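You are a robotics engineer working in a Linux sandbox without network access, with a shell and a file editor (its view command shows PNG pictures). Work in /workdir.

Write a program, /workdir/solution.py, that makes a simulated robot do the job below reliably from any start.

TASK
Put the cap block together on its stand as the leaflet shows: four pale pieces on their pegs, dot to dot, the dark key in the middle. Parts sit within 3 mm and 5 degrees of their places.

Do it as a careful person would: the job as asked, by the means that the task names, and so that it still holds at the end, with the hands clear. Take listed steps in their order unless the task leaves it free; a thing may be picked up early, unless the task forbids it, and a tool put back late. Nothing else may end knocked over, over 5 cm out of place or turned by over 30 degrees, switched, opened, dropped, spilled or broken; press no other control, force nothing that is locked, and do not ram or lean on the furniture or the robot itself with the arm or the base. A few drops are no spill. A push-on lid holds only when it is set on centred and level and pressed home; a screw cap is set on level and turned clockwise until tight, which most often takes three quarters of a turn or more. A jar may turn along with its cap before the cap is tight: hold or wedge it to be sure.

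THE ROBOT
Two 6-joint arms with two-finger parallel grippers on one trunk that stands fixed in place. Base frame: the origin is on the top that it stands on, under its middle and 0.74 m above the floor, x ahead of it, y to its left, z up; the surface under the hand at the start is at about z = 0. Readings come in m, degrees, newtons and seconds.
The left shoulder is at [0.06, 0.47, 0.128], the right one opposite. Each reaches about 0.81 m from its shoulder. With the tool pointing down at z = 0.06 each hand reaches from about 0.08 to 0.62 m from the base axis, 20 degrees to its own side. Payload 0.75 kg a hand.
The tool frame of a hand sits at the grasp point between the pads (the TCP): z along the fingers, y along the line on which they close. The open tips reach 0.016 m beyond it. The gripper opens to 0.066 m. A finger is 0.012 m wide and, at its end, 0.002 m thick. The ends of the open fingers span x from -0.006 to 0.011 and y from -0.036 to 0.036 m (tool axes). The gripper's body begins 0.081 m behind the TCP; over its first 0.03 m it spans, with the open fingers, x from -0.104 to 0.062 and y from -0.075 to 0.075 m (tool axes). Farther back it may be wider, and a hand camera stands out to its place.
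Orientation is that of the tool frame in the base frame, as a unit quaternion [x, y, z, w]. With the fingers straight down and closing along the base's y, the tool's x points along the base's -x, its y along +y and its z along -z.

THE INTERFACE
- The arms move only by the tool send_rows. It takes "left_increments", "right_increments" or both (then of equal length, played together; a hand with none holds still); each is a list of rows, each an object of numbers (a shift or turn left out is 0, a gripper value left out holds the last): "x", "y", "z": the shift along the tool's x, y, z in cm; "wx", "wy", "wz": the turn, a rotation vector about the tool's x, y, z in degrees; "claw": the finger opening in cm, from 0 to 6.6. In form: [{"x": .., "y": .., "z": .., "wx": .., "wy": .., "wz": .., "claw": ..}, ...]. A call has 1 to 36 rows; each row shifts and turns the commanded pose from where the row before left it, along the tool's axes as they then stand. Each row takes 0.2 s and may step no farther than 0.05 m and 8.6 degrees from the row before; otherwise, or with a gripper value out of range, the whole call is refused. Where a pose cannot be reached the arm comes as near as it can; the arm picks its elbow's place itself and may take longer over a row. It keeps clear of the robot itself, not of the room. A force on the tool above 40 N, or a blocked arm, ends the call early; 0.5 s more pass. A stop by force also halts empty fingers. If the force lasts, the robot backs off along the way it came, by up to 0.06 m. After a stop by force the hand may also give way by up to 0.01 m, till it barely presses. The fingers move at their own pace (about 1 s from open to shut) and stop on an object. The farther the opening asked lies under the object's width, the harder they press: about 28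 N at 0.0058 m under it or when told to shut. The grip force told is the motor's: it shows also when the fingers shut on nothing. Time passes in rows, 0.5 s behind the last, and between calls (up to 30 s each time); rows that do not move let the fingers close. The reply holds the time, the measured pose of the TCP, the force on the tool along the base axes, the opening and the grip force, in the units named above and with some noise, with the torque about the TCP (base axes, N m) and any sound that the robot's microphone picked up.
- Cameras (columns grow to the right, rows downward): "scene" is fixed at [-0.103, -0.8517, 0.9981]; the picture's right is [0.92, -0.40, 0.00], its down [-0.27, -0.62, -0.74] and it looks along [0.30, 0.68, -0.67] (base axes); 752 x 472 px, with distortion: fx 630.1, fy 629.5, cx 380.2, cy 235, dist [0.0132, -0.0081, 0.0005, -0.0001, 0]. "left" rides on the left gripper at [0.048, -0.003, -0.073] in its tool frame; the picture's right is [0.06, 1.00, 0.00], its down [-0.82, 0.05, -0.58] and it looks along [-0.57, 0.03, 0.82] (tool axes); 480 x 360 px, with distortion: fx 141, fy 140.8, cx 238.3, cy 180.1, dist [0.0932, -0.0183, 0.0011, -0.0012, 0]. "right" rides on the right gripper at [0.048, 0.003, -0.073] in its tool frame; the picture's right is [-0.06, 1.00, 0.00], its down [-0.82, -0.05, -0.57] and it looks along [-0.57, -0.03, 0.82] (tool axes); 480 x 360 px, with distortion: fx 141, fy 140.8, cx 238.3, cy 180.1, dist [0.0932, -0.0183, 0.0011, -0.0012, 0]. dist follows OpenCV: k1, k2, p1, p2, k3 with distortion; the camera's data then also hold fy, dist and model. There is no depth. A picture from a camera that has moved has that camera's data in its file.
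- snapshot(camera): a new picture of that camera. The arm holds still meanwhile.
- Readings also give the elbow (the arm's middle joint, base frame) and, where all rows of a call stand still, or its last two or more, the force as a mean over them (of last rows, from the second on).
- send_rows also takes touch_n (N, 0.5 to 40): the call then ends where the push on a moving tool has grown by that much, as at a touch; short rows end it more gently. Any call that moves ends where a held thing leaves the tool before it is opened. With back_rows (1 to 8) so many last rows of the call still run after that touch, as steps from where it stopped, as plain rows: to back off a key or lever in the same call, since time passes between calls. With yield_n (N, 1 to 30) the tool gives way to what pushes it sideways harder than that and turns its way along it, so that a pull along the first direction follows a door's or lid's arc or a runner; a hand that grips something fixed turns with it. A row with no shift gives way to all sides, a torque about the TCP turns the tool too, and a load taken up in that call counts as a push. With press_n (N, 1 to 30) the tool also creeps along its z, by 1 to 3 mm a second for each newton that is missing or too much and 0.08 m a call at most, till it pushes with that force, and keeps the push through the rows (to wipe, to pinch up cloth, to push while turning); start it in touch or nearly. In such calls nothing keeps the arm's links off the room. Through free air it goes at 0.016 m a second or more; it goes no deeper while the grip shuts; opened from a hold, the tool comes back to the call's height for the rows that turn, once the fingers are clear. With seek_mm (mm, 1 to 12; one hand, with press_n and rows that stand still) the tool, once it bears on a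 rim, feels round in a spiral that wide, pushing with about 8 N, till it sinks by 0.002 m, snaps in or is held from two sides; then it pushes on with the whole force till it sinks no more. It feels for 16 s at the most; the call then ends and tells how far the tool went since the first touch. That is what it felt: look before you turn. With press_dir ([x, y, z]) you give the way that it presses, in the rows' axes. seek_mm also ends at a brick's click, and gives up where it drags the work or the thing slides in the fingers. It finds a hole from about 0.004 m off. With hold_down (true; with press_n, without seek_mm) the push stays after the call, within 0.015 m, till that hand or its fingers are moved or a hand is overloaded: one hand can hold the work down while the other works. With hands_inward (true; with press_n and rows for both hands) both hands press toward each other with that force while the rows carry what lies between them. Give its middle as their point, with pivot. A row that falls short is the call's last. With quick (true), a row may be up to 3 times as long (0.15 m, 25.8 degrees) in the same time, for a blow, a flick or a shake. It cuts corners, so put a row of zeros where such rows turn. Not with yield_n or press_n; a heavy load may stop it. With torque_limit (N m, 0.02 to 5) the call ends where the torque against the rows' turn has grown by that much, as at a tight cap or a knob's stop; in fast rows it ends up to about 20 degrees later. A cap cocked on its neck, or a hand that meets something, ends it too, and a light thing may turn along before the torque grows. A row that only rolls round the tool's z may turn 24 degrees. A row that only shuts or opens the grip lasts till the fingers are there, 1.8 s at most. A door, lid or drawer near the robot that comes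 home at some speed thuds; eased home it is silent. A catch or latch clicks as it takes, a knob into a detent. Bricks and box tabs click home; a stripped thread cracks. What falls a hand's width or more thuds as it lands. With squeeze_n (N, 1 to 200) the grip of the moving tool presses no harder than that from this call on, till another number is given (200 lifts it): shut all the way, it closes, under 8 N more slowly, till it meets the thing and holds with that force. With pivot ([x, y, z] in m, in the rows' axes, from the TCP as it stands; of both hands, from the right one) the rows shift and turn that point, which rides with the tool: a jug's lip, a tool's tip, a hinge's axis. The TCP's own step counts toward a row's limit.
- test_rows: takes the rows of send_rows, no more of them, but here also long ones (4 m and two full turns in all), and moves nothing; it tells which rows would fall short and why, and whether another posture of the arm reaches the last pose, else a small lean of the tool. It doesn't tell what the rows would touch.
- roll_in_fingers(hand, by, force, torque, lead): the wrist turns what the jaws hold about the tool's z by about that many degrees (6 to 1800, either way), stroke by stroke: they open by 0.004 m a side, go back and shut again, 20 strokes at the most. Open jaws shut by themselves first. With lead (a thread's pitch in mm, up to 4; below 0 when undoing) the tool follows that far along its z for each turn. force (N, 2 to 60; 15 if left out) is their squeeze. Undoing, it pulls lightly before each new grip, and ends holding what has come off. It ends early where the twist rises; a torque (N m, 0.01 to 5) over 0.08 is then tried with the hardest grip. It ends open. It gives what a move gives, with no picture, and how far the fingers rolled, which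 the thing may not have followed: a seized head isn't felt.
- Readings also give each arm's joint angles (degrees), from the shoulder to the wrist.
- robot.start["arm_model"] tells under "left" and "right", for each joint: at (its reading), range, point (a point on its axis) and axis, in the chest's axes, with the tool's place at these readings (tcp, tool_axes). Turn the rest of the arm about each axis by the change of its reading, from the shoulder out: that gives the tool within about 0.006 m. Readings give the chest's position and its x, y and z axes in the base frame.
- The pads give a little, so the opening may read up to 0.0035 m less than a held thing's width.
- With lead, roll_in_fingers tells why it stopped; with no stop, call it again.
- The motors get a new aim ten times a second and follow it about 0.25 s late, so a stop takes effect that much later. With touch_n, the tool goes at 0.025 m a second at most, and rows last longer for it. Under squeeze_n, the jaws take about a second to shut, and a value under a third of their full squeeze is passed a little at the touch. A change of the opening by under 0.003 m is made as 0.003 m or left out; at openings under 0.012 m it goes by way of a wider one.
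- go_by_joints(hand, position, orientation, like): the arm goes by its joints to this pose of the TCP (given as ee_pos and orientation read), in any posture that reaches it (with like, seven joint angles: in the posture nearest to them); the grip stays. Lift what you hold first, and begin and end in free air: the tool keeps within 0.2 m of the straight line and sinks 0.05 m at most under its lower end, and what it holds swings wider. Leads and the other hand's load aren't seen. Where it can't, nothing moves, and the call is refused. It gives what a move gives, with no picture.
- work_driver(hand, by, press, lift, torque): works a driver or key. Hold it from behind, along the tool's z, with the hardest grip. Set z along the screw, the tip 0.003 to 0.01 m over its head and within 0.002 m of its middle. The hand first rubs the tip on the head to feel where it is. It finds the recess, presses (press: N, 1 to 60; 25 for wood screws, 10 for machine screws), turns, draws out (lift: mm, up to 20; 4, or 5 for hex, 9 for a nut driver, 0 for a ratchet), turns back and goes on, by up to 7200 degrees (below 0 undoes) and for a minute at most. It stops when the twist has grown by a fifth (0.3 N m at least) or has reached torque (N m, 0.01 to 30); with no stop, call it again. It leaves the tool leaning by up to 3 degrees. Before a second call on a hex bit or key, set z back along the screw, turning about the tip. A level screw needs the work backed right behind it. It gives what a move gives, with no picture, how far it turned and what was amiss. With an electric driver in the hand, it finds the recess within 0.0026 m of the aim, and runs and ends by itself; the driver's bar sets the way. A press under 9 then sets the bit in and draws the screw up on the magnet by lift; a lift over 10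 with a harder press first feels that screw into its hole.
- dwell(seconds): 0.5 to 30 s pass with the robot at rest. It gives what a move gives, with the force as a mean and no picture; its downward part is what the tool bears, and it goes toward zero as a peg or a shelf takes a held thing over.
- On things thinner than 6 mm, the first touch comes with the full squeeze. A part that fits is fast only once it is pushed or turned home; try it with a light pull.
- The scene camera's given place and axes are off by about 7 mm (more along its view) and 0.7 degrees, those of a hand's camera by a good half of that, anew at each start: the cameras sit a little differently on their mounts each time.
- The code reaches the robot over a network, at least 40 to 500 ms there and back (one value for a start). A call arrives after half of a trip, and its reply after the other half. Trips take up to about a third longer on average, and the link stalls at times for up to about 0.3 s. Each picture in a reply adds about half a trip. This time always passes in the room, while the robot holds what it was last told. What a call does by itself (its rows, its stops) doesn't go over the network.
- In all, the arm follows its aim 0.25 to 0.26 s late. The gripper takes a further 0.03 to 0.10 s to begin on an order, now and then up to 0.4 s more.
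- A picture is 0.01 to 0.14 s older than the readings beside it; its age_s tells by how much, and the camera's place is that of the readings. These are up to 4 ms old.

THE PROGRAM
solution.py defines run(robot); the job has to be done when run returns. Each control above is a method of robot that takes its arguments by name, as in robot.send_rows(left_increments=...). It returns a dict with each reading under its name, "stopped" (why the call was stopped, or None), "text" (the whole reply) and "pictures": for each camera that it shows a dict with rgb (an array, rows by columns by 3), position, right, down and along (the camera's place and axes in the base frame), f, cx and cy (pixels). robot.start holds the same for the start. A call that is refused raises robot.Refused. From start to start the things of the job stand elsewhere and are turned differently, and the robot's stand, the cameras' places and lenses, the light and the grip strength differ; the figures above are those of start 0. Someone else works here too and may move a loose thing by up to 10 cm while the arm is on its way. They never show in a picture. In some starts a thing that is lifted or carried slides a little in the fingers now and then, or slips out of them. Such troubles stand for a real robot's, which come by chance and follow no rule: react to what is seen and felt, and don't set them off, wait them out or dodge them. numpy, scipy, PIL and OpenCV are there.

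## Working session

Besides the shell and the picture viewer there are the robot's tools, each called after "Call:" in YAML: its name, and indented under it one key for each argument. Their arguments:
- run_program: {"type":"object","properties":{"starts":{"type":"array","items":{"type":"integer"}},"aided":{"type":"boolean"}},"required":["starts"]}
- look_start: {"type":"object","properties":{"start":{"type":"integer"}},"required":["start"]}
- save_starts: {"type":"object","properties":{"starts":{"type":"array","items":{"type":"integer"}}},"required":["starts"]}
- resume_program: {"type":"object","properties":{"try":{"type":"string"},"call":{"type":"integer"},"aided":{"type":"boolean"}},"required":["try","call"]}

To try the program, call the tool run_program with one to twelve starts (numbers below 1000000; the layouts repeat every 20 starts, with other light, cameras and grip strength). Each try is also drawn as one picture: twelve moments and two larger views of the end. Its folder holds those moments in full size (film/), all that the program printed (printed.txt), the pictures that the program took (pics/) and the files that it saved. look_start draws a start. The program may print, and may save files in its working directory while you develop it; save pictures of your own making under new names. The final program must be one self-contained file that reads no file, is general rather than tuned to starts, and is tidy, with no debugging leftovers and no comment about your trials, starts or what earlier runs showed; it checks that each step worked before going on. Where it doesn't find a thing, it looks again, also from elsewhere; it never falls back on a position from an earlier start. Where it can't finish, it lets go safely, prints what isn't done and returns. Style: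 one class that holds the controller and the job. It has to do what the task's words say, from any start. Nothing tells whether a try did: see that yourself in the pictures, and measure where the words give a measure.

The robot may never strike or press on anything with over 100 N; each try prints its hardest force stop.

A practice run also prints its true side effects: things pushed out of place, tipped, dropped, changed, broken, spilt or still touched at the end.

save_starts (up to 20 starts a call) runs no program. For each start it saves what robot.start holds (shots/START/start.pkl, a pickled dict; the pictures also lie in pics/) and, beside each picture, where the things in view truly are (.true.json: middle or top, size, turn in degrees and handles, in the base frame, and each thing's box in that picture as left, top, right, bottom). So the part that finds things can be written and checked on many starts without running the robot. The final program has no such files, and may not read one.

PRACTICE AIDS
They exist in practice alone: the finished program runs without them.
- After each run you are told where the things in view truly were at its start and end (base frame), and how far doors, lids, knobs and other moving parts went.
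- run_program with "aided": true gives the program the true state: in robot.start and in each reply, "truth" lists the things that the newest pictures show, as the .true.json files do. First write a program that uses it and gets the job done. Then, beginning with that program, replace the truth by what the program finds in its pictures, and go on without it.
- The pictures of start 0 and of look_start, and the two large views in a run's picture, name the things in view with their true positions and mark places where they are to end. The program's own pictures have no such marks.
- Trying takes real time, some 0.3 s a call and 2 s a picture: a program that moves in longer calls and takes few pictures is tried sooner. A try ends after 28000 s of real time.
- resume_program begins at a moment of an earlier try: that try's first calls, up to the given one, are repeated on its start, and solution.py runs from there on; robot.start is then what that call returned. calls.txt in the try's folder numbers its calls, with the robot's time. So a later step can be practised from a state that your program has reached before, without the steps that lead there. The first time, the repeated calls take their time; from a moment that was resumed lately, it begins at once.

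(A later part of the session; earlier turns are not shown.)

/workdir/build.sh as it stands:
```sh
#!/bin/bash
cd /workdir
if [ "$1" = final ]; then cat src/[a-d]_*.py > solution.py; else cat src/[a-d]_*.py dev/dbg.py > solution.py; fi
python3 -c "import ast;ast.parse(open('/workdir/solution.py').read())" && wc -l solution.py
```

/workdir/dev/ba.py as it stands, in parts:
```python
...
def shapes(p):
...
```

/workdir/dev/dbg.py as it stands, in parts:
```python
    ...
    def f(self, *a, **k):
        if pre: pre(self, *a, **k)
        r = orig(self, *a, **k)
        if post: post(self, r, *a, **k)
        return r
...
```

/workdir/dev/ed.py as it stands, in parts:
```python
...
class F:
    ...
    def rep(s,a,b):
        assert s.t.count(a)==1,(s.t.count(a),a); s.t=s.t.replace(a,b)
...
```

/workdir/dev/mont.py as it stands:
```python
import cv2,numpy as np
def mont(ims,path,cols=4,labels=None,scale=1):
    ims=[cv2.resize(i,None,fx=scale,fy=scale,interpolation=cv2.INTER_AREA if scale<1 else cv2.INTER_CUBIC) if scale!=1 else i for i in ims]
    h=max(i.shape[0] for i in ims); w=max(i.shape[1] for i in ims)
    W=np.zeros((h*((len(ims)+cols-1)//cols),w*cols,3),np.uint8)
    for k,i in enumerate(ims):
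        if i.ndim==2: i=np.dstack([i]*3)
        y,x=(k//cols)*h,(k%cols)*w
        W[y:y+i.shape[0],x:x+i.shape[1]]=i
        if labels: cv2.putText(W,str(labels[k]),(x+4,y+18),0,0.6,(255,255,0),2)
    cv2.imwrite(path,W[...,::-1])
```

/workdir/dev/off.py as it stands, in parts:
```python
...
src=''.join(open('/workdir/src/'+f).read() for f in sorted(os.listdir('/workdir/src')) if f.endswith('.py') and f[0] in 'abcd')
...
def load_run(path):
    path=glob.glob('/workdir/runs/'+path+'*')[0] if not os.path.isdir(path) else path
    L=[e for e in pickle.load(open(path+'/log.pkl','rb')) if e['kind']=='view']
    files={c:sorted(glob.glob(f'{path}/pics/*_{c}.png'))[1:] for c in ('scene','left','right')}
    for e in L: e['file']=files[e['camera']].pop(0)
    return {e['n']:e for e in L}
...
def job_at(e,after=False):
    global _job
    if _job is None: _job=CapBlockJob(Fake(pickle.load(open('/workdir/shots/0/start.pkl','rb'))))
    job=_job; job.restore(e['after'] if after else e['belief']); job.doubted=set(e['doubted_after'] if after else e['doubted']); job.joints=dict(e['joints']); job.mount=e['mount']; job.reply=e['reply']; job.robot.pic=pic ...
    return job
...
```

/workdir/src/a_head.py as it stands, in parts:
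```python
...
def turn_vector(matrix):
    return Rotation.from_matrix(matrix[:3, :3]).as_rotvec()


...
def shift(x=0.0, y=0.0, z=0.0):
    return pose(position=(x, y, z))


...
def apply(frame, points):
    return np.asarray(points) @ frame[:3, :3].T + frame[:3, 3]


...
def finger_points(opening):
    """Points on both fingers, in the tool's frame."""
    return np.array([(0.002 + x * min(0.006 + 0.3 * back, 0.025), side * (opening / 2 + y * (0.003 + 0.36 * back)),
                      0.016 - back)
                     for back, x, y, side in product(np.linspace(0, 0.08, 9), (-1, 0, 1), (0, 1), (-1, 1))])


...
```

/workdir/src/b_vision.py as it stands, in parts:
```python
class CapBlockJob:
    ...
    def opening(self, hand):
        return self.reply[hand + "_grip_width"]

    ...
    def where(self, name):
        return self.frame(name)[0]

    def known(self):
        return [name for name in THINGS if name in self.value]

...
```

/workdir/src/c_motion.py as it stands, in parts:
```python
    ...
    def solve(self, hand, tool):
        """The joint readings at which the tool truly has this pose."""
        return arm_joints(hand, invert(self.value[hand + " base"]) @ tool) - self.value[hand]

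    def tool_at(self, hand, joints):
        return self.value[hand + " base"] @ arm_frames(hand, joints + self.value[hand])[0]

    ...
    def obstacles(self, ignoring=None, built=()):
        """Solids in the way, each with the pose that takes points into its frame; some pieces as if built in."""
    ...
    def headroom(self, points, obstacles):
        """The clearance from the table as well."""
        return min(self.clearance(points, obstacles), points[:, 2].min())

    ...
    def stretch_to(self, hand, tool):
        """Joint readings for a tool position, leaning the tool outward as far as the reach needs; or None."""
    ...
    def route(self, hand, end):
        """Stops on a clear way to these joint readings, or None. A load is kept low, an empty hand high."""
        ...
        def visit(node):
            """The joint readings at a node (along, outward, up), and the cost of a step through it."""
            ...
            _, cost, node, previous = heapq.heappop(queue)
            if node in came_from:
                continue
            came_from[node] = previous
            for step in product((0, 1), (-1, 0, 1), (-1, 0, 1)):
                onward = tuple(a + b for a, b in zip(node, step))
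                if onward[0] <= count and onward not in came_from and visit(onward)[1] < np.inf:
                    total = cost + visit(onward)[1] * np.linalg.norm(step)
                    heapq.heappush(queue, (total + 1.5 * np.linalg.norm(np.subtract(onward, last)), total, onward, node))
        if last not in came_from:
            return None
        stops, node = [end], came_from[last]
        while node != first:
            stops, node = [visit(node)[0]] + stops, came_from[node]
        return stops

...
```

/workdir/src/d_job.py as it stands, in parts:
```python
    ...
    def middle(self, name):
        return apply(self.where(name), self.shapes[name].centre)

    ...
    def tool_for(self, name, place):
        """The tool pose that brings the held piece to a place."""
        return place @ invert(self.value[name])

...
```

```bash
cd /workdir; cat dev/off.py dev/t15.py dev/show.py dev/ed.py; ls runs
```

```text
import sys,time,pickle,json,os
src=''.join(open('/workdir/src/'+f).read() for f in sorted(os.listdir('/workdir/src')) if f.endswith('.py') and f[0] in 'abcd')
exec(compile(src,'sol','exec'))
from mont import mont
np.set_printoptions(precision=4,suppress=True,linewidth=200)
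def truth_poses(things,shapes):
    out={};k=0
    for t in things:
        nm=t['name'].split()[0]
        if nm=='cap': continue
        if nm=='side': nm=['green side','black side'][k]; k+=1
        if nm=='block': nm='key'
        c=shapes[nm].centre*[1,1,0]
        out[nm]=pose(turn(z=(t['yaw']+90)*DEG),t['centre'][:2]+[0])@shift(*-c)
    return out
def err(job,nm,W):
    P=job.where(nm); c=job.shapes[nm].centre
    y=turn_vector(invert(W)@P)[2]/DEG
    if nm=='key': y=(y+90)%180-90
    return np.r_[(apply(P,c)-apply(W,c))*1000,y].round(1)
def overlay(job,view,scale=1):
    im=cv2.resize(view.rgb.astype(np.uint8),None,fx=scale,fy=scale,interpolation=cv2.INTER_CUBIC)
    I=invert(job.where(view.camera+' camera'))
    for nm in job.known():
        for V in [job.shapes[nm].corners]+[m.corners for m,_,_ in job.visible_dots(view,nm)]:
            l=outline(view,apply(I@job.where(nm),V))
            if l: cv2.polylines(im,[np.int32(((l.pixels+0.5)*scale-0.5)*16)],True,(255,0,255) if nm not in job.doubted else (0,255,255),1,cv2.LINE_AA,4)
    cs,_=cv2.findContours(np.uint8(view.covered>0),cv2.RETR_LIST,cv2.CHAIN_APPROX_SIMPLE)
    cv2.polylines(im,[c*scale for c in cs],True,(0,120,0),1)
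    return im
class Fake:
    def __init__(s,start): s.start=start; s.pic=None
    def snapshot(s,camera): return {'pictures':{camera:s.pic}}
def see(job,cam,pic,r=None):
    job.robot.pic=pic
    if r is not None: job.reply=r
    out=job.observe(cam)
    return out,job.take_view(cam)
import glob
def load_run(path):
    path=glob.glob('/workdir/runs/'+path+'*')[0] if not os.path.isdir(path) else path
    L=[e for e in pickle.load(open(path+'/log.pkl','rb')) if e['kind']=='view']
    files={c:sorted(glob.glob(f'{path}/pics/*_{c}.png'))[1:] for c in ('scene','left','right')}
    for e in L: e['file']=files[e['camera']].pop(0)
    return {e['n']:e for e in L}
def picture(e):
    p=json.load(open(e['file'][:-3]+'json')); p['rgb']=cv2.imread(e['file'])[...,::-1].copy(); return p
_job=None
def job_at(e,after=False):
    global _job
    if _job is None: _job=CapBlockJob(Fake(pickle.load(open('/workdir/shots/0/start.pkl','rb'))))
    job=_job; job.restore(e['after'] if after else e['belief']); job.doubted=set(e['doubted_after'] if after else e['doubted']); job.joints=dict(e['joints']); job.mount=e['mount']; job.reply=e['reply']; job.robot.pic=picture(e); job.leaflet=e.get('leaflet')
    return job
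def marks(job,view,scale=1,mask=None):
    base=view.rgb if mask is None else view.rgb*0.6+view.masks[mask][...,None]*[0,0,100]
    im=cv2.resize(np.clip(base,0,255).astype(np.uint8),None,fx=scale,fy=scale,interpolation=cv2.INTER_CUBIC)
    C=job.where(view.camera+' camera'); I=invert(C)
    for nm in job.known():
        sh=job.shapes[nm]; l=outline(view,apply(I@job.where(nm),job.traced(nm) if hasattr(job,'traced') else sh.corners))
        if not l: continue
        use=l.inside&job.in_sight(view,nm,apply(C,l.points),l.pixels,True)
        t,f=find_edges(view,view.masks[sh.paint],l.pixels,l.outward,3)
        for p,u,a,b in zip(l.pixels,use,t,f):
            cv2.circle(im,tuple(np.int32(((p+.5)*scale-.5)*16)),16,(90,90,200) if not u else (255,0,0) if not b else (0,255,0) if abs(a)<1 else (255,255,0),-1,cv2.LINE_AA,4)
    return im
from off import *
# lying black side in 24, lying key in 22
R=load_run('009_start24')
for n in [k for k in R if k>186][:8]:
    job=job_at(R[n]); job.doubted={'black side'}; t=time.time(); c=job.observe(R[n]['camera'])
    print(n,c,job.doubted,job.middle('black side').round(3),job.where('black side')[2,:3].round(2),round(time.time()-t,1))
    if not job.doubted and 'keep' not in dir(): keep=job.belief(),dict(job.joints),job.reply
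job.restore(keep[0]); job.doubted=set(); job.joints=keep[1]
for nm in ('black side',):
    t=time.time(); p=job.plan_carry(nm,False); print('carry',p,time.time()-t)
    t=time.time(); p=job.plan_righting(nm,job.where(nm)); print('right',p and p.hand,time.time()-t)
    t=time.time(); p=job.plan_push(nm); print('push',p and (p.hand,(job.where(nm)@p.tools[0])[:3,3],(job.where(nm)@p.tools[-1])[:3,3]),time.time()-t)
R=load_run('009_start22'); job=job_at(R[195]); t=time.time(); c=job.observe('left'); print(c,job.doubted,time.time()-t)
for nm in ('black side','key'):
    print(nm,job.middle(nm),job.where(nm)[2,:3])
    t=time.time(); p=job.plan_carry(nm,False); print('carry',p and p.hand,time.time()-t)
    t=time.time(); p=job.plan_righting(nm,job.where(nm)); print('right',p and p.hand,time.time()-t)
    t=time.time(); p=job.plan_push(nm); print('push',p and (p.hand,(job.where(nm)@p.tools[0])[:3,3],(job.where(nm)@p.tools[-1])[:3,3]),time.time()-t)
# the failed route of 24
R=load_run('009_start24'); e=[e for e in R.values() if e['after'][1]['black side']=='left'][1]; job=job_at(e,True); job.doubted=set()
end=job.solve('left',job.tool_for('black side',job.where('stand')@shift(*STAGING['black side'])))
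t=time.time(); r=job.route('left',end); print(time.time()-t, end/DEG)
for j in r or []: T=job.tool_at('left',j); print(T[:3,3].round(3),T[:3,2].round(2))
from off import *
R=load_run(sys.argv[1]); ims=[]; ns=list(map(int,sys.argv[2:])); sc=float(os.environ.get('S',1.3))
for n in ns:
    e=R[n]; job=job_at(e,not os.environ.get('RE'))
    if os.environ.get('RE'): print(n,job.observe(e['camera']))
    v=job.take_view(e['camera']); ims.append(marks(job,v,sc,os.environ.get('M')))
mont(ims,'../v/a.png',3 if len(ns)!=4 else 2,labels=ns)
import re
class F:
    def __init__(s,p): s.p='/workdir/src/'+p if not p.startswith('/') else p; s.t=open(s.p).read()
    def __enter__(s): return s
    def __exit__(s,*a):
        if a[0] is None: open(s.p,'w').write(s.t)
    def rep(s,a,b):
        assert s.t.count(a)==1,(s.t.count(a),a); s.t=s.t.replace(a,b)
    def fn(s,name,new):
        m=re.search(r'^( *)def '+name+r'\(',s.t,re.M); assert m,name
        ind=m.group(1); e=re.search(r'\n\n+(?= {0,%d}\S)'%len(ind),s.t[m.start():])
        end=m.start()+e.start() if e else len(s.t.rstrip('\n'))
        s.t=s.t[:m.start()]+new.strip('\n')+s.t[end:] if new else s.t[:m.start()]+s.t[end:].lstrip('\n')
002_start2
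003_start0
004_start1
004_start8
005_start1
006_start0
007_start0
008_start0
009_start21
009_start22
009_start23
009_start24
009_start25
009_start26
```

```bash
cd /workdir/dev; export OMP_NUM_THREADS=1; cat > t16.py <<'E'
from off import *
R=load_run('009_start24'); e=[e for e in R.values() if e['after'][1]['black side']=='left'][1]; job=job_at(e,True); job.doubted=set()
print(e['n'], job.joints['left']/DEG)
for n in job.known(): print(n, job.middle(n), turn_vector(job.where(n))/DEG, job.parent[n])
end=job.solve('left',job.tool_for('black side',job.where('stand')@shift(*STAGING['black side'])))
print(end/DEG)
points = np.r_[finger_points(job.opening('left')), job.body, apply(job.value['black side'], job.shapes['black side'].skin)]
obs=job.obstacles()
for j in np.linspace(job.joints['left'],end,21):
    T=job.tool_at('left',j); print((j/DEG).round(0),T[:3,3].round(3),T[:3,2].round(2), round(job.headroom(apply(T,points),obs),3), [ (None if job.stretch_to('left',shift(z=h)@T) is None else round(job.headroom(apply(job.tool_at('left',job.stretch_to('left',shift(z=h)@T)),points),obs),3)) for h in (0.04,0.08,0.12,0.16)])
E
python3 t16.py
```

```text
178 [ 21.3552  10.7345 106.1324  -1.1671  70.371  -11.0206]
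stand [0.2817 0.0194 0.0499] [ 0.028  -0.021   0.2851] None
brow [0.2238 0.0187 0.094 ] [-0.0226 -0.2078  0.497 ] stand
nape [0.3386 0.0193 0.093 ] [ 0.0061 -0.2632  0.5776] stand
green side [0.2815 0.0719 0.0935] [ 0.1862 -0.1533  0.048 ] stand
black side [0.3902 0.3451 0.0695] [  0.7815   1.0235 146.1495] left
key [0.4492 0.228  0.0437] [ 0.0058 -0.0032  2.2963] None
[  68.8963   47.0708   33.3381   -6.0088   96.2176 -110.8091]
[ 21.  11. 106.  -1.  70. -11.] [0.389 0.344 0.077] [-0.11  0.07 -0.99] 0.019 [np.float64(0.019), np.float64(0.029), np.float64(0.064), np.float64(0.101)]
[ 24.  13. 102.  -1.  72. -16.] [0.398 0.325 0.081] [-0.1   0.08 -0.99] -0.007 [np.float64(-0.007), np.float64(0.024), np.float64(0.064), np.float64(0.104)]
[ 26.  14.  99.  -2.  73. -21.] [0.405 0.305 0.086] [-0.08  0.08 -0.99] -0.019 [np.float64(-0.011), np.float64(0.029), np.float64(0.069), np.float64(0.109)]
[ 28.  16.  95.  -2.  74. -26.] [0.411 0.285 0.09 ] [-0.07  0.08 -0.99] -0.02 [np.float64(-0.006), np.float64(0.033), np.float64(0.073), np.float64(0.113)]
[ 31.  18.  92.  -2.  76. -31.] [0.416 0.264 0.094] [-0.06  0.08 -0.99] -0.022 [np.float64(-0.002), np.float64(0.037), np.float64(0.077), np.float64(0.116)]
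[ 33.  20.  88.  -2.  77. -36.] [0.418 0.243 0.099] [-0.04  0.08 -1.  ] -0.021 [np.float64(0.001), np.float64(0.04), np.float64(0.08), np.float64(0.12)]
[ 36.  22.  84.  -3.  78. -41.] [0.42  0.221 0.102] [-0.03  0.08 -1.  ] -0.02 [np.float64(0.004), np.float64(0.043), np.float64(0.083), np.float64(0.123)]
[ 38.  23.  81.  -3.  79. -46.] [0.42  0.199 0.106] [-0.01  0.08 -1.  ] -0.018 [np.float64(0.007), np.float64(0.047), np.float64(0.086), np.float64(0.125)]
[ 40.  25.  77.  -3.  81. -51.] [0.418 0.177 0.11 ] [-0.    0.08 -1.  ] -0.014 [np.float64(0.009), np.float64(0.049), np.float64(0.082), np.float64(0.117)]
[ 43.  27.  73.  -3.  82. -56.] [0.414 0.155 0.113] [ 0.01  0.08 -1.  ] -0.004 [np.float64(0.013), np.float64(0.043), np.float64(0.074), np.float64(0.109)]
[ 45.  29.  70.  -4.  83. -61.] [0.41  0.134 0.117] [ 0.02  0.07 -1.  ] -0.008 [np.float64(0.003), np.float64(0.031), np.float64(0.068), np.float64(0.105)]
[ 48.  31.  66.  -4.  85. -66.] [0.403 0.112 0.12 ] [ 0.04  0.07 -1.  ] -0.008 [np.float64(-0.004), np.float64(0.026), np.float64(0.063), np.float64(0.102)]
[ 50.  33.  62.  -4.  86. -71.] [0.395 0.091 0.123] [ 0.05  0.06 -1.  ] -0.018 [np.float64(-0.015), np.float64(0.022), np.float64(0.061), np.float64(0.101)]
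[ 52.  34.  59.  -4.  87. -76.] [0.386 0.07  0.126] [ 0.06  0.06 -1.  ] -0.024 [np.float64(-0.013), np.float64(0.023), np.float64(0.062), np.float64(0.101)]
[ 55.  36.  55.  -5.  88. -81.] [0.375 0.05  0.128] [ 0.07  0.05 -1.  ] -0.02 [np.float64(-0.013), np.float64(0.024), np.float64(0.062), np.float64(0.101)]
[ 57.  38.  52.  -5.  90. -86.] [0.363 0.031 0.131] [ 0.08  0.04 -1.  ] -0.023 [np.float64(-0.012), np.float64(0.026), np.float64(0.063), np.float64(0.101)]
[ 59.  40.  48.  -5.  91. -91.] [0.349 0.012 0.133] [ 0.09  0.03 -1.  ] -0.024 [np.float64(-0.01), np.float64(0.026), np.float64(0.063), np.float64(0.102)]
[ 62.  42.  44.  -5.  92. -96.] [ 0.334 -0.005  0.135] [ 0.1   0.02 -0.99] -0.024 [np.float64(-0.01), np.float64(0.028), np.float64(0.065), np.float64(0.102)]
[  64.   43.   41.   -6.   94. -101.] [ 0.318 -0.022  0.137] [ 0.11  0.01 -0.99] -0.016 [np.float64(-0.009), np.float64(0.028), np.float64(0.066), np.float64(0.103)]
[  67.   45.   37.   -6.   95. -106.] [ 0.301 -0.038  0.138] [ 0.12 -0.   -0.99] 0.0 [np.float64(0.007), np.float64(0.035), np.float64(0.069), np.float64(0.106)]
[  69.   47.   33.   -6.   96. -111.] [ 0.282 -0.053  0.14 ] [ 0.12 -0.01 -0.99] 0.021 [np.float64(0.025), np.float64(0.041), np.float64(0.073), np.float64(0.109)]
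```

```bash
cd /workdir/dev; export OMP_NUM_THREADS=1; cat > t16.py <<'E'
import off
from off import *
R=load_run('009_start24'); e=[e for e in R.values() if e['after'][1]['black side']=='left'][1]
for lim,w in ((20000,1.5),(20000,2.5),(20000,4)):
    exec(compile(src.replace('< 2500','< %d'%lim).replace('total + 1.5 *','total + %f *'%w).replace('        if last not in came_from:\n','        print(len(came_from), visit.cache_info(), cost)\n        if last not in came_from:\n'),'s','exec'),off.__dict__); off._job=None
    job=off.job_at(e,True); job.doubted=set()
    end=job.solve('left',job.tool_for('black side',job.where('stand')@shift(*STAGING['black side'])))
    t=time.time(); r=job.route('left',end); print(time.time()-t)
    print(np.array([job.tool_at('left',j)[:3,3] for j in r or []]).T.round(2))
E
python3 t16.py
```

```text
4749 CacheInfo(hits=81449, misses=7333, maxsize=None, currsize=7333) 69.02865899214697
10.426307201385498
[[ 0.37  0.35  0.34  0.35  0.34  0.34  0.35  0.35  0.37  0.39  0.4   0.42  0.43  0.44  0.45  0.46  0.46  0.45  0.44  0.42  0.41  0.39  0.38  0.35  0.32  0.3   0.29  0.28]
 [ 0.35  0.36  0.35  0.34  0.33  0.31  0.3   0.28  0.25  0.22  0.19  0.16  0.15  0.12  0.08  0.05  0.01 -0.01 -0.03 -0.05 -0.07 -0.08 -0.1  -0.1  -0.09 -0.09 -0.07 -0.05]
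 [ 0.08  0.08  0.08  0.08  0.09  0.09  0.12  0.14  0.16  0.17  0.17  0.17  0.17  0.18  0.16  0.14  0.12  0.13  0.13  0.13  0.13  0.13  0.14  0.14  0.14  0.14  0.14  0.14]]
1555 CacheInfo(hits=25940, misses=3075, maxsize=None, currsize=3075) 70.56835962228963
3.310936689376831
[[ 0.37  0.35  0.34  0.35  0.36  0.34  0.35  0.35  0.37  0.39  0.4   0.42  0.43  0.44  0.45  0.46  0.45  0.44  0.42  0.41  0.4   0.37  0.36  0.33  0.31  0.28]
 [ 0.35  0.36  0.35  0.34  0.32  0.31  0.3   0.28  0.25  0.22  0.19  0.16  0.15  0.12  0.08  0.05  0.03  0.01 -0.01 -0.03 -0.05 -0.05 -0.06 -0.06 -0.06 -0.05]
 [ 0.08  0.08  0.08  0.08  0.09  0.09  0.12  0.14  0.16  0.17  0.17  0.17  0.17  0.18  0.16  0.14  0.14  0.15  0.15  0.15  0.15  0.15  0.16  0.16  0.16  0.14]]
317 CacheInfo(hits=5413, misses=1006, maxsize=None, currsize=1006) 80.47343551342205
0.984771728515625
[[ 0.37  0.35  0.34  0.35  0.36  0.36  0.37  0.35  0.35  0.36  0.36  0.36  0.34  0.32  0.31  0.3   0.3   0.3   0.31  0.3   0.3   0.3   0.3   0.29  0.28  0.28  0.28  0.28]
 [ 0.35  0.36  0.35  0.34  0.32  0.3   0.29  0.28  0.26  0.25  0.23  0.21  0.21  0.21  0.21  0.19  0.18  0.15  0.12  0.1   0.07  0.04  0.01 -0.02 -0.05 -0.05 -0.05 -0.05]
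 [ 0.08  0.08  0.08  0.08  0.09  0.09  0.1   0.1   0.1   0.11  0.11  0.11  0.12  0.12  0.12  0.14  0.17  0.19  0.21  0.21  0.21  0.22  0.22  0.22  0.2   0.18  0.16  0.14]]
```

```bash
cd /workdir/src; PYTHONPATH=../dev python3 - <<'E'
from ed import F
with F('c_motion.py') as f:
    f.rep('< 2500','< 6000'); f.rep('total + 1.5 *','total + 2.5 *')
E
cd ..; ./build.sh
```

```text
1490 solution.py
```

Call:
run_program:
  starts: [27,28,29,30,31,32]

```text
start 27: the program ran to its end; ended at 1102 s after 377 calls; force stops 0; side effects: none; picture: runs/010_start27/film.png
truly, at the start (base frame, m): brow piece middle [0.207, 0.168, 0.044], turned -51.0 degrees; nape piece middle [0.264, -0.293, 0.043], turned -21.0 degrees; side piece middle [0.298, -0.095, 0.043], turned -59.0 degrees; side piece middle [0.313, 0.333, 0.043], turned -7.0 degrees; block key middle [0.421, 0.175, 0.044], turned 129.0 degrees; cap block leaflet middle [0.579, -0.008, 0.133], turned -88.0 degrees
truly, at the end (base frame, m): brow piece middle [0.177, 0.02, 0.094], turned -90.0 degrees; nape piece middle [0.293, 0.02, 0.093], turned -90.0 degrees; side piece middle [0.234, 0.073, 0.093], turned -90.0 degrees; side piece middle [0.234, -0.032, 0.093], turned -90.0 degrees; block key middle [0.236, 0.019, 0.094], turned -90.0 degrees
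 'ke': '16/19'} ['gr', 'ke'] ('DOUBT', {'nape'}) 
  route 17 top 0.300 cpu 0.1
  #359 t1041 drive r   at [ 280.24 -469.24  301.96] miss [0.24 0.76 1.96] [ 0.09 -0.59  0.01] F[ 3. -0.  2.]  
  route 21 top 0.300 cpu 0.2
  #360 t1046 drive l   at [266.27 113.25 192.99] miss [-0.71  0.13 -4.01] [ 0.6   0.73 -0.08] F[-2.  3. -1.]  
 #361 see left {'st': '14/55', 'gr': '67/67', 'bl': '30/30', 'ke': '46/47'} ['bl', 'gr', 'ke'] ('DOUBT', {'nape'}) 
  route 7 top 0.198 cpu 0.1
  #362 t1052 drive l   at [403.76 120.02 193.3 ] miss [ 1.07  0.4  -3.7 ] [0.02 0.07 0.06] F[-5.  4. -2.]  
 #363 see left {'st': '0/7'} [] ('DOUBT', {'nape'}) 
  route 15 top 0.202 cpu 0.1
  #364 t1060 drive l   at [129.62 104.62 198.54] miss [-0.2   1.4   1.54] [-0.09 -0.03 -0.27] F[ 2. -5.  1.]  
 #365 see left {'st': '15/59', 'br': '11/11', 'gr': '43/43', 'bl': '10/10', 'ke': '7/8'} ['gr'] ('DOUBT', {'nape'}) 
  route 20 top 0.207 cpu 0.1
  #366 t1069 drive l   at [500.11 139.34 192.76] miss [ 0.34 -0.05 -2.  ] [-0.14  0.48  0.2 ] F[-6.  4. -2.]  
 #367 see left {} [] ('DOUBT', {'nape'}) 
  route 16 top 0.228 cpu 0.1
  #368 t1078 drive l   at [261.28 323.83 199.2 ] miss [0.68 2.02 2.2 ] [-0.1  -0.95 -0.15] F[ 2. -2.  2.]  
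 #369 see left {} [] ('DOUBT', {'nape'}) 
  route 7 top 0.204 cpu 0.1
  #370 t1082 drive l   at [393.32 325.34 193.94] miss [-0.76 -1.16 -3.06] [0.11 0.53 0.24] F[-2.  1. -1.]  
 #371 see left {} [] ('DOUBT', {'nape'}) 
  route 15 top 0.211 cpu 0.1
  #372 t1089 drive l   at [128.59 307.15 202.02] miss [-0.61  0.28  5.02] [-0.8  -0.3  -0.31] F[ 0. -2.  1.]  
 #373 see left {'st': '3/39', 'gr': '34/34'} ['gr'] ('DOUBT', {'nape'}) 
  route 22 top 0.240 cpu 0.2
  #374 t1096 drive l   at [511.92 328.58 189.29] miss [ 1.11  0.59 -7.71] [0.54 0.84 0.09] F[-4.  2. -1.]  
 #375 see left {} [] ('DOUBT', {'nape'}) 
  route 16 top 0.300 cpu 0.1
  #376 t1101 drive l   at [281.03 469.5  302.29] miss [ 1.03 -0.5   2.29] [-0.19 -0.69 -0.01] F[3. 1. 2.]  
 #377 see scene {'st': '6/51', 'br': '7/7', 'gr': '30/30', 'bl': '31/33', 'ke': '26/29'} ['bl', 'gr', 'ke'] ('DOUBT', {'nape'}) 
Not done: the nape is not to be seen.
Not in the block: nape, key.
END brow blk [ 0.18 -0.06 -0.36] [ 0.01 -0.02 -0.09]
END nape blk [-0.06 -0.42  0.07] [ 0.02  0.03 -0.05]
END green side blk [-0.2   0.21 -0.31] [-0.23 -0.23 -0.07]
END black side blk [-0.33 -0.02 -0.37] [ 0.24 -0.04 -0.02]
END key blk [0.44 2.57 0.73] [ 1.6  -0.36  0.56]
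END stand [231.28  17.05  49.96] [-0.01 -0.01 -0.45] cpu 237 calls 377

start 28: the program ran to its end; ended at 706 s after 320 calls; force stops 0; side effects: none; picture: runs/010_start28/film.png
truly, at the start (base frame, m): brow piece middle [0.319, 0.146, 0.044], turned -34.0 degrees; nape piece middle [0.376, -0.356, 0.043], turned -49.0 degrees; side piece middle [0.272, -0.235, 0.043], turned 99.0 degrees; side piece middle [0.271, 0.282, 0.043], turned 120.0 degrees; block key middle [0.4, 0.038, 0.044], turned 164.0 degrees; cap block leaflet middle [0.633, -0.068, 0.133], turned -94.0 degrees
truly, at the end (base frame, m): brow piece middle [0.227, -0.08, 0.094], turned -90.0 degrees; nape piece middle [0.342, -0.08, 0.093], turned -90.0 degrees; side piece middle [0.284, -0.027, 0.093], turned -90.0 degrees; side piece middle [0.285, -0.132, 0.093], turned -90.0 degrees; block key middle [0.284, -0.079, 0.094], turned -90.0 degrees
 -1.34 -2.73] [-0.54 -0.06  0.  ] F[ 0. -6. -2.]  
 #304 see right {'st': '28/34', 'br': '11/11', 'na': '11/11', 'gr': '47/50', 'bl': '34/34', 'ke': '54/56'} ['bl', 'gr', 'ke', 'st']  
  route 8 top 0.225 cpu 0.1
  #305 t647 drive r   at [ 337.68 -131.86  223.25] miss [ 0.81 -0.7  -2.14] [-0.48 -0.07 -0.16] F[3. 3. 1.]  
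  refit brow True 11 15
 #306 see right {'st': '3/43', 'br': '11/15', 'na': '9/9', 'gr': '34/34', 'bl': '32/32', 'ke': '55/58'} ['bl', 'br', 'gr', 'ke']  
  route 15 top 0.231 cpu 0.1
  #307 t654 drive r   at [ 250.48 -116.13  231.79] miss [-0.77 -0.65  1.08] [0.05 0.27 0.07] F[2. 4. 1.]  
 #308 see right {'st': '0/33', 'br': '10/10', 'gr': '44/45', 'bl': '65/65', 'ke': '71/74'} ['bl', 'gr', 'ke']  
  route 25 top 0.243 cpu 0.2
  #310 t667 drive r   at [ 271.83 -176.24  246.48] miss [-0.79 -0.76  3.26] [ 0.54 -0.15 -0.05] F[3. 4. 2.]  
 #311 see right {'st': '32/56', 'br': '4/4', 'na': '6/8', 'gr': '33/35', 'bl': '55/55', 'ke': '51/55'} ['bl', 'gr', 'ke', 'st']  
  route 19 top 0.247 cpu 0.2
  #313 t677 drive r   at [ 221.65 -143.93  242.2 ] miss [ 0.41  0.57 -1.03] [-0.41 -0.03  0.16] F[-0. -2. -2.]  
 #314 see right {'st': '33/49', 'br': '9/9', 'na': '8/10', 'gr': '38/38', 'bl': '47/48', 'ke': '53/56'} ['bl', 'gr', 'ke', 'st']  
  route 19 top 0.300 cpu 0.2
  #315 t685 drive r   at [ 279.25 -470.33  302.03] miss [-0.75 -0.33  2.03] [-0.17 -0.6  -0.14] F[ 1. -0. -2.]  
  route 31 top 0.330 cpu 0.3
  #316 t692 drive l   at [277.97 -56.54 262.31] miss [-2.14 -2.16 -4.22] [ 0.32  0.4  -0.25] F[-2.  5. -2.]  
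 #317 see left {'st': '13/38', 'br': '16/16', 'na': '8/10', 'gr': '46/46', 'bl': '33/35', 'ke': '49/52'} ['bl', 'br', 'gr', 'ke']  
  route 9 top 0.252 cpu 0.1
  #318 t697 drive l   at [195.91 -87.67 202.68] miss [-2.03 -0.68 -3.6 ] [ 0.28  0.1  -0.3 ] F[-0.  5. -1.]  
  refit nape True 12 15
 #319 see left {'st': '41/56', 'br': '4/4', 'na': '12/15', 'gr': '41/41', 'bl': '42/44', 'ke': '63/67'} ['bl', 'gr', 'ke', 'na', 'st']  
INSPECT True
  route 34 top 0.306 cpu 0.3
  #320 t706 drive l   at [277.59 472.34 304.19] miss [-2.41  2.34  4.19] [ 0.11 -0.67  0.23] F[2. 0. 2.]  
The cap block is together.
END brow blk [-0.4  -0.09  0.18] [-0.19  0.04  0.19]
END nape blk [-0.31 -0.27  0.09] [-0.17  0.11 -0.14]
END green side blk [-0.59  0.49  0.23] [-0.1   0.28  0.04]
END black side blk [-0.03  0.22  0.06] [ 0.37  0.14 -0.2 ]
END key blk [-1.8   0.39  0.53] [0.06 1.07 0.04]
END stand [292.62 -84.22  49.94] [-0.06 -0.04 -0.36] cpu 103 calls 320

start 29: the program ran to its end; ended at 509 s after 239 calls; force stops 0; side effects: block key is still touched; picture: runs/010_start29/film.png
truly, at the start (base frame, m): brow piece middle [0.187, 0.07, 0.044], turned -102.0 degrees; nape piece middle [0.4, -0.366, 0.043], turned 5.0 degrees; side piece middle [0.326, -0.157, 0.043], turned -104.0 degrees; side piece middle [0.443, 0.29, 0.043], turned -162.0 degrees; block key middle [0.342, 0.107, 0.044], turned -128.0 degrees; cap block leaflet middle [0.685, 0.011, 0.133], turned -93.0 degrees
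truly, at the end (base frame, m): brow piece middle [0.277, -0.03, 0.094], turned -90.0 degrees; nape piece middle [0.393, -0.03, 0.093], turned -90.0 degrees; side piece middle [0.335, 0.023, 0.093], turned -90.0 degrees; side piece middle [0.334, -0.083, 0.093], turned -90.0 degrees; block key middle [0.335, -0.029, 0.12], turned -90.0 degrees; cap block leaflet middle [0.685, 0.011, 0.133], turned -93.0 degrees
230 see left {'na': '0/13', 'gr': '28/29', 'bl': '30/31', 'ke': '92/142'} ['bl', 'gr', 'ke']  grip [ 0.82 -0.08 80.56] [-0.03 -0.44 -0.24] w0.0484 key blk [ -0.76   0.14 107.33] [ 0.21  0.01 -0.11]
  #231 t495 drive l   at [328.97 -23.55 225.91] miss [-0.33 -1.73 -6.9 ] [0.33 0.16 0.2 ] F[  3. -11.   1.]  key blk [-0.57 -1.26 95.42] [0.33 0.16 0.2 ]
  #232 t497 drive l   at [330.73 -21.93 231.45] miss [ 1.43 -0.11 -1.36] [ 0.41  0.08 -0.  ] F[ 0. -2. -3.]  key blk [  1.32   0.46 100.96] [ 0.41  0.08 -0.  ]
  refit key True 97 142
 #233 see left {'br': '3/3', 'na': '0/14', 'gr': '28/31', 'bl': '31/32', 'ke': '97/142'} ['bl', 'gr', 'ke']  grip [ 0.76 -0.06 80.62] [-0.03 -0.44 -0.18] w0.0484 key blk [  1.72   0.61 100.75] [ 0.4  -0.   -0.21]
  #234 t500 drive l   at [328.59 -21.01 223.64] miss [-0.65  0.81 -0.24] [ 0.14 -0.09  0.28] F[ 2. -9.  1.]  key blk [-0.52  1.01 93.08] [ 0.14 -0.09  0.28]
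  refit green side True 27 32
  refit key True 99 142
 #235 see left {'br': '14/14', 'gr': '27/32', 'bl': '33/34', 'ke': '99/142'} ['bl', 'gr', 'ke']  grip [ 0.74 -0.08 80.6 ] [ 0.04 -0.46 -0.15] w0.0484 key blk [-0.46  1.19 92.95] [ 0.05 -0.12  0.03]
  #236 t504 drive l T at [328.69 -21.38 209.06] miss [-0.54  0.46  0.21] [ 0.19 -0.08 -0.11] F[ 2. -8.  1.]  key blk [-0.42  0.73 78.53] [ 0.18 -0.08 -0.11]
  #237 t506 drive l T at [329.57 -21.38 157.48] miss [0.32 0.46 1.69] [-0.26  0.01  0.1 ] F[ 0. -1.  0.]  key blk [ 0.31  0.1  26.95] [-0.26  0.01  0.1 ]
  refit key False 34 75
 #238 see left {'gr': '50/51', 'bl': '36/42', 'ke': '36/77'} ['bl', 'gr']  grip [ 0.75 -0.07 80.59] [ 0.04 -0.46 -0.15] w0.0484 key blk [ 0.37  0.19 26.91] [-0.28 -0.11 -0.02]
  refit key False 32 75
 #239 see left {'gr': '50/51', 'bl': '36/42', 'ke': '34/77'} ['bl', 'gr']  grip [ 0.75 -0.07 80.58] [ 0.04 -0.46 -0.15] w0.0484 key blk [ 0.35  0.27 26.63] [-0.26 -0.12 -0.03]
INSERT key False
  NO ROUTE cpu 0.0
  NO ROUTE cpu 0.0
  NO ROUTE cpu 0.0
  NO ROUTE cpu 0.0
Not done: there is nowhere to set the key down.
  NO ROUTE cpu 0.0
  NO ROUTE cpu 0.0
  NO ROUTE cpu 0.0
  NO ROUTE cpu 0.0
Not done: there is nowhere to set the key down.
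Not in the block: key.
END brow blk [-0.36 -0.03  0.32] [ 0.04 -0.06  0.03]
END nape blk [ 0.13 -0.44 -0.13] [-0.27  0.13 -0.55]
END green side blk [-0.24  0.39 -0.02] [0.03 0.75 0.16]
END black side blk [-0.73 -1.05 -0.14] [-0.04  0.45  0.01]
END key blk [ 0.35  0.27 26.63] [-0.26 -0.12 -0.03]
END stand [328.55 -21.77  49.93] [-0.   -0.02  0.25] cpu 79 calls 239

start 30: the program ran to its end; ended at 785 s after 344 calls; force stops 0; side effects: none; picture: runs/010_start30/film.png
truly, at the start (base frame, m): brow piece middle [0.294, 0.256, 0.044], turned -85.0 degrees; nape piece middle [0.23, -0.296, 0.043], turned 8.0 degrees; side piece middle [0.238, -0.101, 0.043], turned 89.0 degrees; side piece middle [0.452, 0.313, 0.043], turned -112.0 degrees; block key middle [0.411, 0.082, 0.044], turned 83.0 degrees; cap block leaflet middle [0.627, -0.035, 0.133], turned -88.0 degrees
truly, at the end (base frame, m): brow piece middle [0.228, 0.02, 0.094], turned -90.0 degrees; nape piece middle [0.342, 0.02, 0.093], turned -90.0 degrees; side piece middle [0.285, 0.072, 0.093], turned -90.0 degrees; side piece middle [0.284, -0.033, 0.093], turned -90.0 degrees; block key middle [0.285, 0.02, 0.094], turned 90.0 degrees
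 #328 t734 drive l   at [217.1   88.35 249.21] miss [1.39 0.81 6.15] [-0.6  -0.37  0.05] F[ 2. -4.  2.]  
 #329 see left {'st': '14/45', 'br': '7/7', 'na': '9/9', 'gr': '42/42', 'bl': '35/35', 'ke': '51/53'} ['bl', 'gr', 'ke']  
  route 19 top 0.250 cpu 0.2
  #331 t744 drive l   at [269.9  113.32 242.19] miss [ 0.42 -0.83 -0.87] [-0.01  0.27 -0.07] F[-1.  0.  1.]  
 #332 see left {'st': '28/56', 'br': '1/1', 'na': '6/8', 'gr': '59/59', 'bl': '33/36', 'ke': '53/56'} ['bl', 'gr', 'ke', 'st']  
  route 20 top 0.300 cpu 0.2
  #333 t750 drive l   at [282.39 472.03 303.84] miss [2.39 2.03 3.84] [ 0.37 -1.05  0.18] F[ 1.  0. -2.]  
  route 27 top 0.319 cpu 0.3
  #334 t756 drive r   at [275.19   6.66 265.81] miss [ 0.29  0.47 -2.71] [-0.69  0.04 -0.26] F[-3. -6. -2.]  
 #335 see right {'st': '19/38', 'br': '13/14', 'na': '10/10', 'gr': '38/40', 'bl': '48/48', 'ke': '52/56'} ['bl', 'gr', 'ke', 'st']  
  route 9 top 0.256 cpu 0.1
  #336 t760 drive r   at [348.92 -46.8  201.78] miss [ 0.55 -0.91 -4.34] [-0.51  0.51  0.08] F[4. 5. 2.]  
 #337 see right {'st': '33/63', 'na': '9/9', 'gr': '45/45', 'bl': '62/63', 'ke': '67/69'} ['bl', 'gr', 'ke', 'st']  
  route 8 top 0.234 cpu 0.1
  #338 t765 drive r   at [284.63 -18.55 236.94] miss [-0.07  0.39  2.73] [ 0.45 -0.08  0.09] F[-3. -6. -2.]  
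 #339 see right {'br': '16/16', 'na': '13/13', 'gr': '44/44', 'bl': '48/48', 'ke': '67/70'} ['bl', 'br', 'gr', 'ke']  
  route 16 top 0.236 cpu 0.1
  #340 t773 drive r   at [251.03 -43.87 222.31] miss [-1.37 -0.24  0.65] [ 0.16 -0.17  0.08] F[3. 4. 1.]  
 #341 see right {'st': '13/31', 'br': '14/14', 'na': '9/9', 'gr': '26/26', 'bl': '30/30', 'ke': '43/46'} ['bl', 'gr', 'ke']  
  route 9 top 0.218 cpu 0.1
  #342 t777 drive r   at [186.9   27.8  205.83] miss [-0.33  0.97 -0.28] [0.06 0.26 0.07] F[-1. -5. -2.]  
  refit nape True 11 15
 #343 see right {'st': '45/55', 'br': '3/3', 'na': '11/15', 'gr': '44/46', 'bl': '42/42', 'ke': '62/67'} ['bl', 'gr', 'ke', 'na', 'st']  
INSPECT True
  route 30 top 0.300 cpu 0.3
  #344 t785 drive r   at [ 278.35 -470.62  301.44] miss [-1.65 -0.62  1.44] [-0.06 -0.84 -0.18] F[ 3. -1.  1.]  
The cap block is together.
END brow blk [ 0.49 -0.7   0.84] [-0.17 -0.14  0.16]
END nape blk [-0.37 -0.17  0.64] [ 0.07 -0.04  0.33]
END green side blk [-0.71  0.45  0.44] [-0.11  0.61  0.39]
END black side blk [-0.58 -0.53  0.4 ] [ 0.14  0.23 -0.01]
END key blk [-0.87  0.01  0.44] [0.06 0.65 0.05]
END stand [281.81  21.55  49.77] [ 0.01 -0.03  0.11] cpu 139 calls 344

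start 31: the program ran to its end; ended at 387 s after 177 calls; force stops 3, the hardest at 40 N; side effects: none; picture: runs/010_start31/film.png
truly, at the start (base frame, m): brow piece middle [0.197, 0.163, 0.044], turned -33.0 degrees; nape piece middle [0.198, -0.328, 0.043], turned 5.0 degrees; side piece middle [0.463, -0.006, 0.043], turned -175.0 degrees; side piece middle [0.418, 0.289, 0.043], turned 173.0 degrees; block key middle [0.144, -0.037, 0.044], turned 135.0 degrees; cap block leaflet middle [0.627, 0.071, 0.133], turned -89.0 degrees
truly, at the end (base frame, m): brow piece middle [0.228, -0.03, 0.094], turned -90.0 degrees; nape piece middle [0.342, -0.03, 0.093], turned -90.0 degrees; side piece middle [0.285, 0.023, 0.093], turned -90.0 degrees; side piece middle [0.424, 0.118, 0.043], turned 179.0 degrees; block key middle [0.144, -0.037, 0.044], turned 135.0 degrees
rive l   at [ 355.84 -173.36  114.71] miss [214.23 -14.18  33.47] [-12.   -12.79 -17.48] F[-1.  1. -3.] STOPPED 
  route 26 top 0.163 cpu 0.5
  STOP stopped in row 17 (left hand): the force on the tool passed its limit at 40 N (the readings are from after the
  #164 t358 drive l   at [466.76 -76.13  68.35] miss [  47.59 -357.75  -12.89] [ -3.4   -6.67 -68.59] F[ 5. -8. -2.] STOPPED 
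  route 23 top 0.169 cpu 0.4
  STOP stopped in row 9 (left hand): the force on the tool passed its limit at 40 N (the readings are from after the 
  #166 t361 drive l   at [464.37 -74.24  57.6 ] miss [  46.09 -354.8   -23.64] [  -0.68   -7.12 -113.  ] F[ 6. -9.  5.] STOPPED 
  route 20 top 0.117 cpu 0.3
  STOP stopped in row 12 (left hand): the arm was blocked; the commanded pose is now the measured one
  #168 t365 drive l   at [445.16   4.62  59.62] miss [  24.33 -273.77  -21.62] [ 6.52 -3.69 98.51] F[ 4. -6.  4.] STOPPED 
Not done: there is nowhere to set the black side down.
  route 7 top 0.106 cpu 0.1
  #169 t370 drive l   at [420.97 120.39  73.93] miss [-0.76  0.95 -7.31] [ 0.65  0.41 -0.14] F[ 7. -5. -4.]  
  refit nape True 15 23
  refit black side True 121 133
 #170 see left {'st': '3/12', 'na': '18/23', 'bl': '19/106'} ['bl', 'na']  grip [  3.91 -46.17  54.21] [-8.77  4.99  6.49] w0.0483 
  #171 t373 drive l   at [426.5  116.8   65.79] miss [0.76 0.45 3.58] [-0.2  -0.36 -0.19] F[-4.  4. -2.]  
  #172 t374 drive l T at [427.37 115.75  53.7 ] miss [ 1.63 -0.59  3.49] [-0.11  0.03 -0.18] F[0. 1. 7.]  
  #173 t376 drive l T at [427.28 115.86  53.8 ] miss [-0.1  0.1  0.1] [-0.  0. -0.] F[-3.  2.  1.]  
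  #174 fingers left 0.066 0.0659 0.0
  #175 t380 drive l   at [434.67 139.48 127.61] miss [-0.99  0.08 -1.04] [0.21 0.14 0.26] F[ 1. -1. -3.]  
 #176 see left {'st': '20/32', 'na': '16/18', 'gr': '3/13', 'bl': '121/121', 'ke': '1/3'} ['bl', 'na', 'st']  
LETGO black side blk [138.7  199.39 -50.13] [ -0.06   0.03 -91.19] misfit 372.2
  route 22 top 0.300 cpu 0.2
  #177 t387 drive l   at [277.15 468.6  305.36] miss [-2.85 -1.4   5.36] [-0.47 -1.11 -0.05] F[ 3. -1.  2.]  
Not in the block: nape, green side, black side, key.
END brow blk [ 0.29  0.47 -0.09] [ 0.11 -0.2   0.43]
END nape blk [-0.77 -3.63 -1.93] [ 1.47 -1.57  2.14]
END green side blk [0.82 5.2  0.39] [ 1.21 -1.52 -1.41]
END black side blk [138.7  199.39 -50.13] [ -0.06   0.03 -91.19]
END key blk [-141.02   -6.7   -49.65] [  -0.07    0.   -134.68]
END stand [281.4  -27.28  49.94] [ 0.02 -0.05 -0.12] cpu 71 calls 177

start 32: the program ran to its end; ended at 996 s after 352 calls; force stops 0; side effects: none; picture: runs/010_start32/film.png
truly, at the start (base frame, m): brow piece middle [0.229, 0.214, 0.044], turned -43.0 degrees; nape piece middle [0.328, -0.289, 0.043], turned -54.0 degrees; side piece middle [0.274, -0.17, 0.043], turned -82.0 degrees; side piece middle [0.372, 0.13, 0.043], turned 151.0 degrees; block key middle [0.367, -0.074, 0.044], turned -22.0 degrees; cap block leaflet middle [0.559, -0.111, 0.133], turned -88.0 degrees
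truly, at the end (base frame, m): brow piece middle [0.177, 0.02, 0.094], turned -90.0 degrees; nape piece middle [0.292, 0.02, 0.093], turned -90.0 degrees; side piece middle [0.235, 0.073, 0.093], turned -90.0 degrees; side piece middle [0.235, -0.032, 0.093], turned -90.0 degrees; block key middle [0.235, 0.019, 0.094], turned -90.0 degrees
: '8/9', 'ke': '11/13'} ['gr'] ('DOUBT', {'nape'}) 
  route 17 top 0.300 cpu 0.1
  #334 t946 drive r   at [ 280.62 -471.55  303.51] miss [ 0.62 -1.55  3.51] [-0.12 -0.76  0.07] F[4. 1. 2.]  
  route 20 top 0.301 cpu 0.2
  #335 t951 drive l   at [268.73 113.42 195.16] miss [ 1.75  0.29 -1.84] [0.47 0.11 0.22] F[-3.  4. -2.]  
 #336 see left {'st': '19/56', 'gr': '63/63', 'bl': '26/26', 'ke': '32/33'} ['bl', 'gr', 'ke'] ('DOUBT', {'nape'}) 
  route 7 top 0.199 cpu 0.1
  #337 t955 drive l   at [401.81 118.51 195.3 ] miss [-0.88 -1.12 -1.7 ] [-0.1   0.09  0.15] F[-4.  4. -2.]  
 #338 see left {'st': '0/5'} [] ('DOUBT', {'nape'}) 
  route 15 top 0.203 cpu 0.1
  #339 t963 drive l   at [130.92 102.35 196.62] miss [ 1.09 -0.87 -0.38] [ 0.31 -0.18 -0.22] F[ 2. -5.  1.]  
 #340 see left {'st': '18/60', 'br': '11/11', 'gr': '41/43', 'bl': '8/8', 'ke': '2/3'} ['gr'] ('DOUBT', {'nape'}) 
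  route 20 top 0.205 cpu 0.2
  #341 t971 drive l   at [497.44 138.2  193.93] miss [-2.34 -1.19 -0.83] [-0.02  0.47 -0.01] F[-6.  3. -3.]  
 #342 see left {} [] ('DOUBT', {'nape'}) 
  route 16 top 0.228 cpu 0.1
  #343 t977 drive l   at [262.25 321.83 198.95] miss [1.65 0.02 1.95] [-0.37 -0.91 -0.18] F[ 3. -1.  1.]  
 #344 see left {} [] ('DOUBT', {'nape'}) 
  route 7 top 0.204 cpu 0.1
  #345 t980 drive l   at [394.62 325.4  196.02] miss [ 0.54 -1.09 -0.98] [0.03 0.44 0.29] F[-5.  2. -2.]  
 #346 see left {} [] ('DOUBT', {'nape'}) 
  route 15 top 0.213 cpu 0.1
  #347 t985 drive l   at [129.11 308.12 198.29] miss [-0.1   1.25  1.29] [-0.9  -0.6  -0.26] F[ 1. -3.  1.]  
 #348 see left {'st': '19/38', 'gr': '31/32'} ['gr', 'st'] ('DOUBT', {'nape'}) 
  route 22 top 0.240 cpu 0.2
  #349 t991 drive l   at [511.07 327.26 191.14] miss [ 0.26 -0.72 -5.86] [0.12 1.05 0.03] F[-5.  1. -2.]  
 #350 see left {} [] ('DOUBT', {'nape'}) 
  route 16 top 0.300 cpu 0.2
  #351 t996 drive l   at [278.5  469.53 299.8 ] miss [-1.5  -0.47 -0.2 ] [-0.08 -0.45 -0.09] F[ 3. -1.  2.]  
 #352 see scene {'st': '9/58', 'br': '8/8', 'gr': '36/36', 'bl': '28/31', 'ke': '30/32'} ['bl', 'gr', 'ke'] ('DOUBT', {'nape'}) 
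Not done: the nape is not to be seen.
Not in the block: nape, key.
END brow blk [-0.48  0.76  0.2 ] [ 0.55  0.01 -0.  ]
END nape blk [-0.08 -0.84 -0.46] [-0.41  0.17 -0.17]
END green side blk [-0.49  0.02  0.23] [-0.38  0.54  0.2 ]
END black side blk [-0.03  0.53  0.45] [ 0.36  0.3  -0.13]
END key blk [0.44 3.56 1.51] [ 1.98 -0.48  0.18]
END stand [231.83  12.78  49.88] [ 0.02 -0.01 -0.57] cpu 225 calls 352
```

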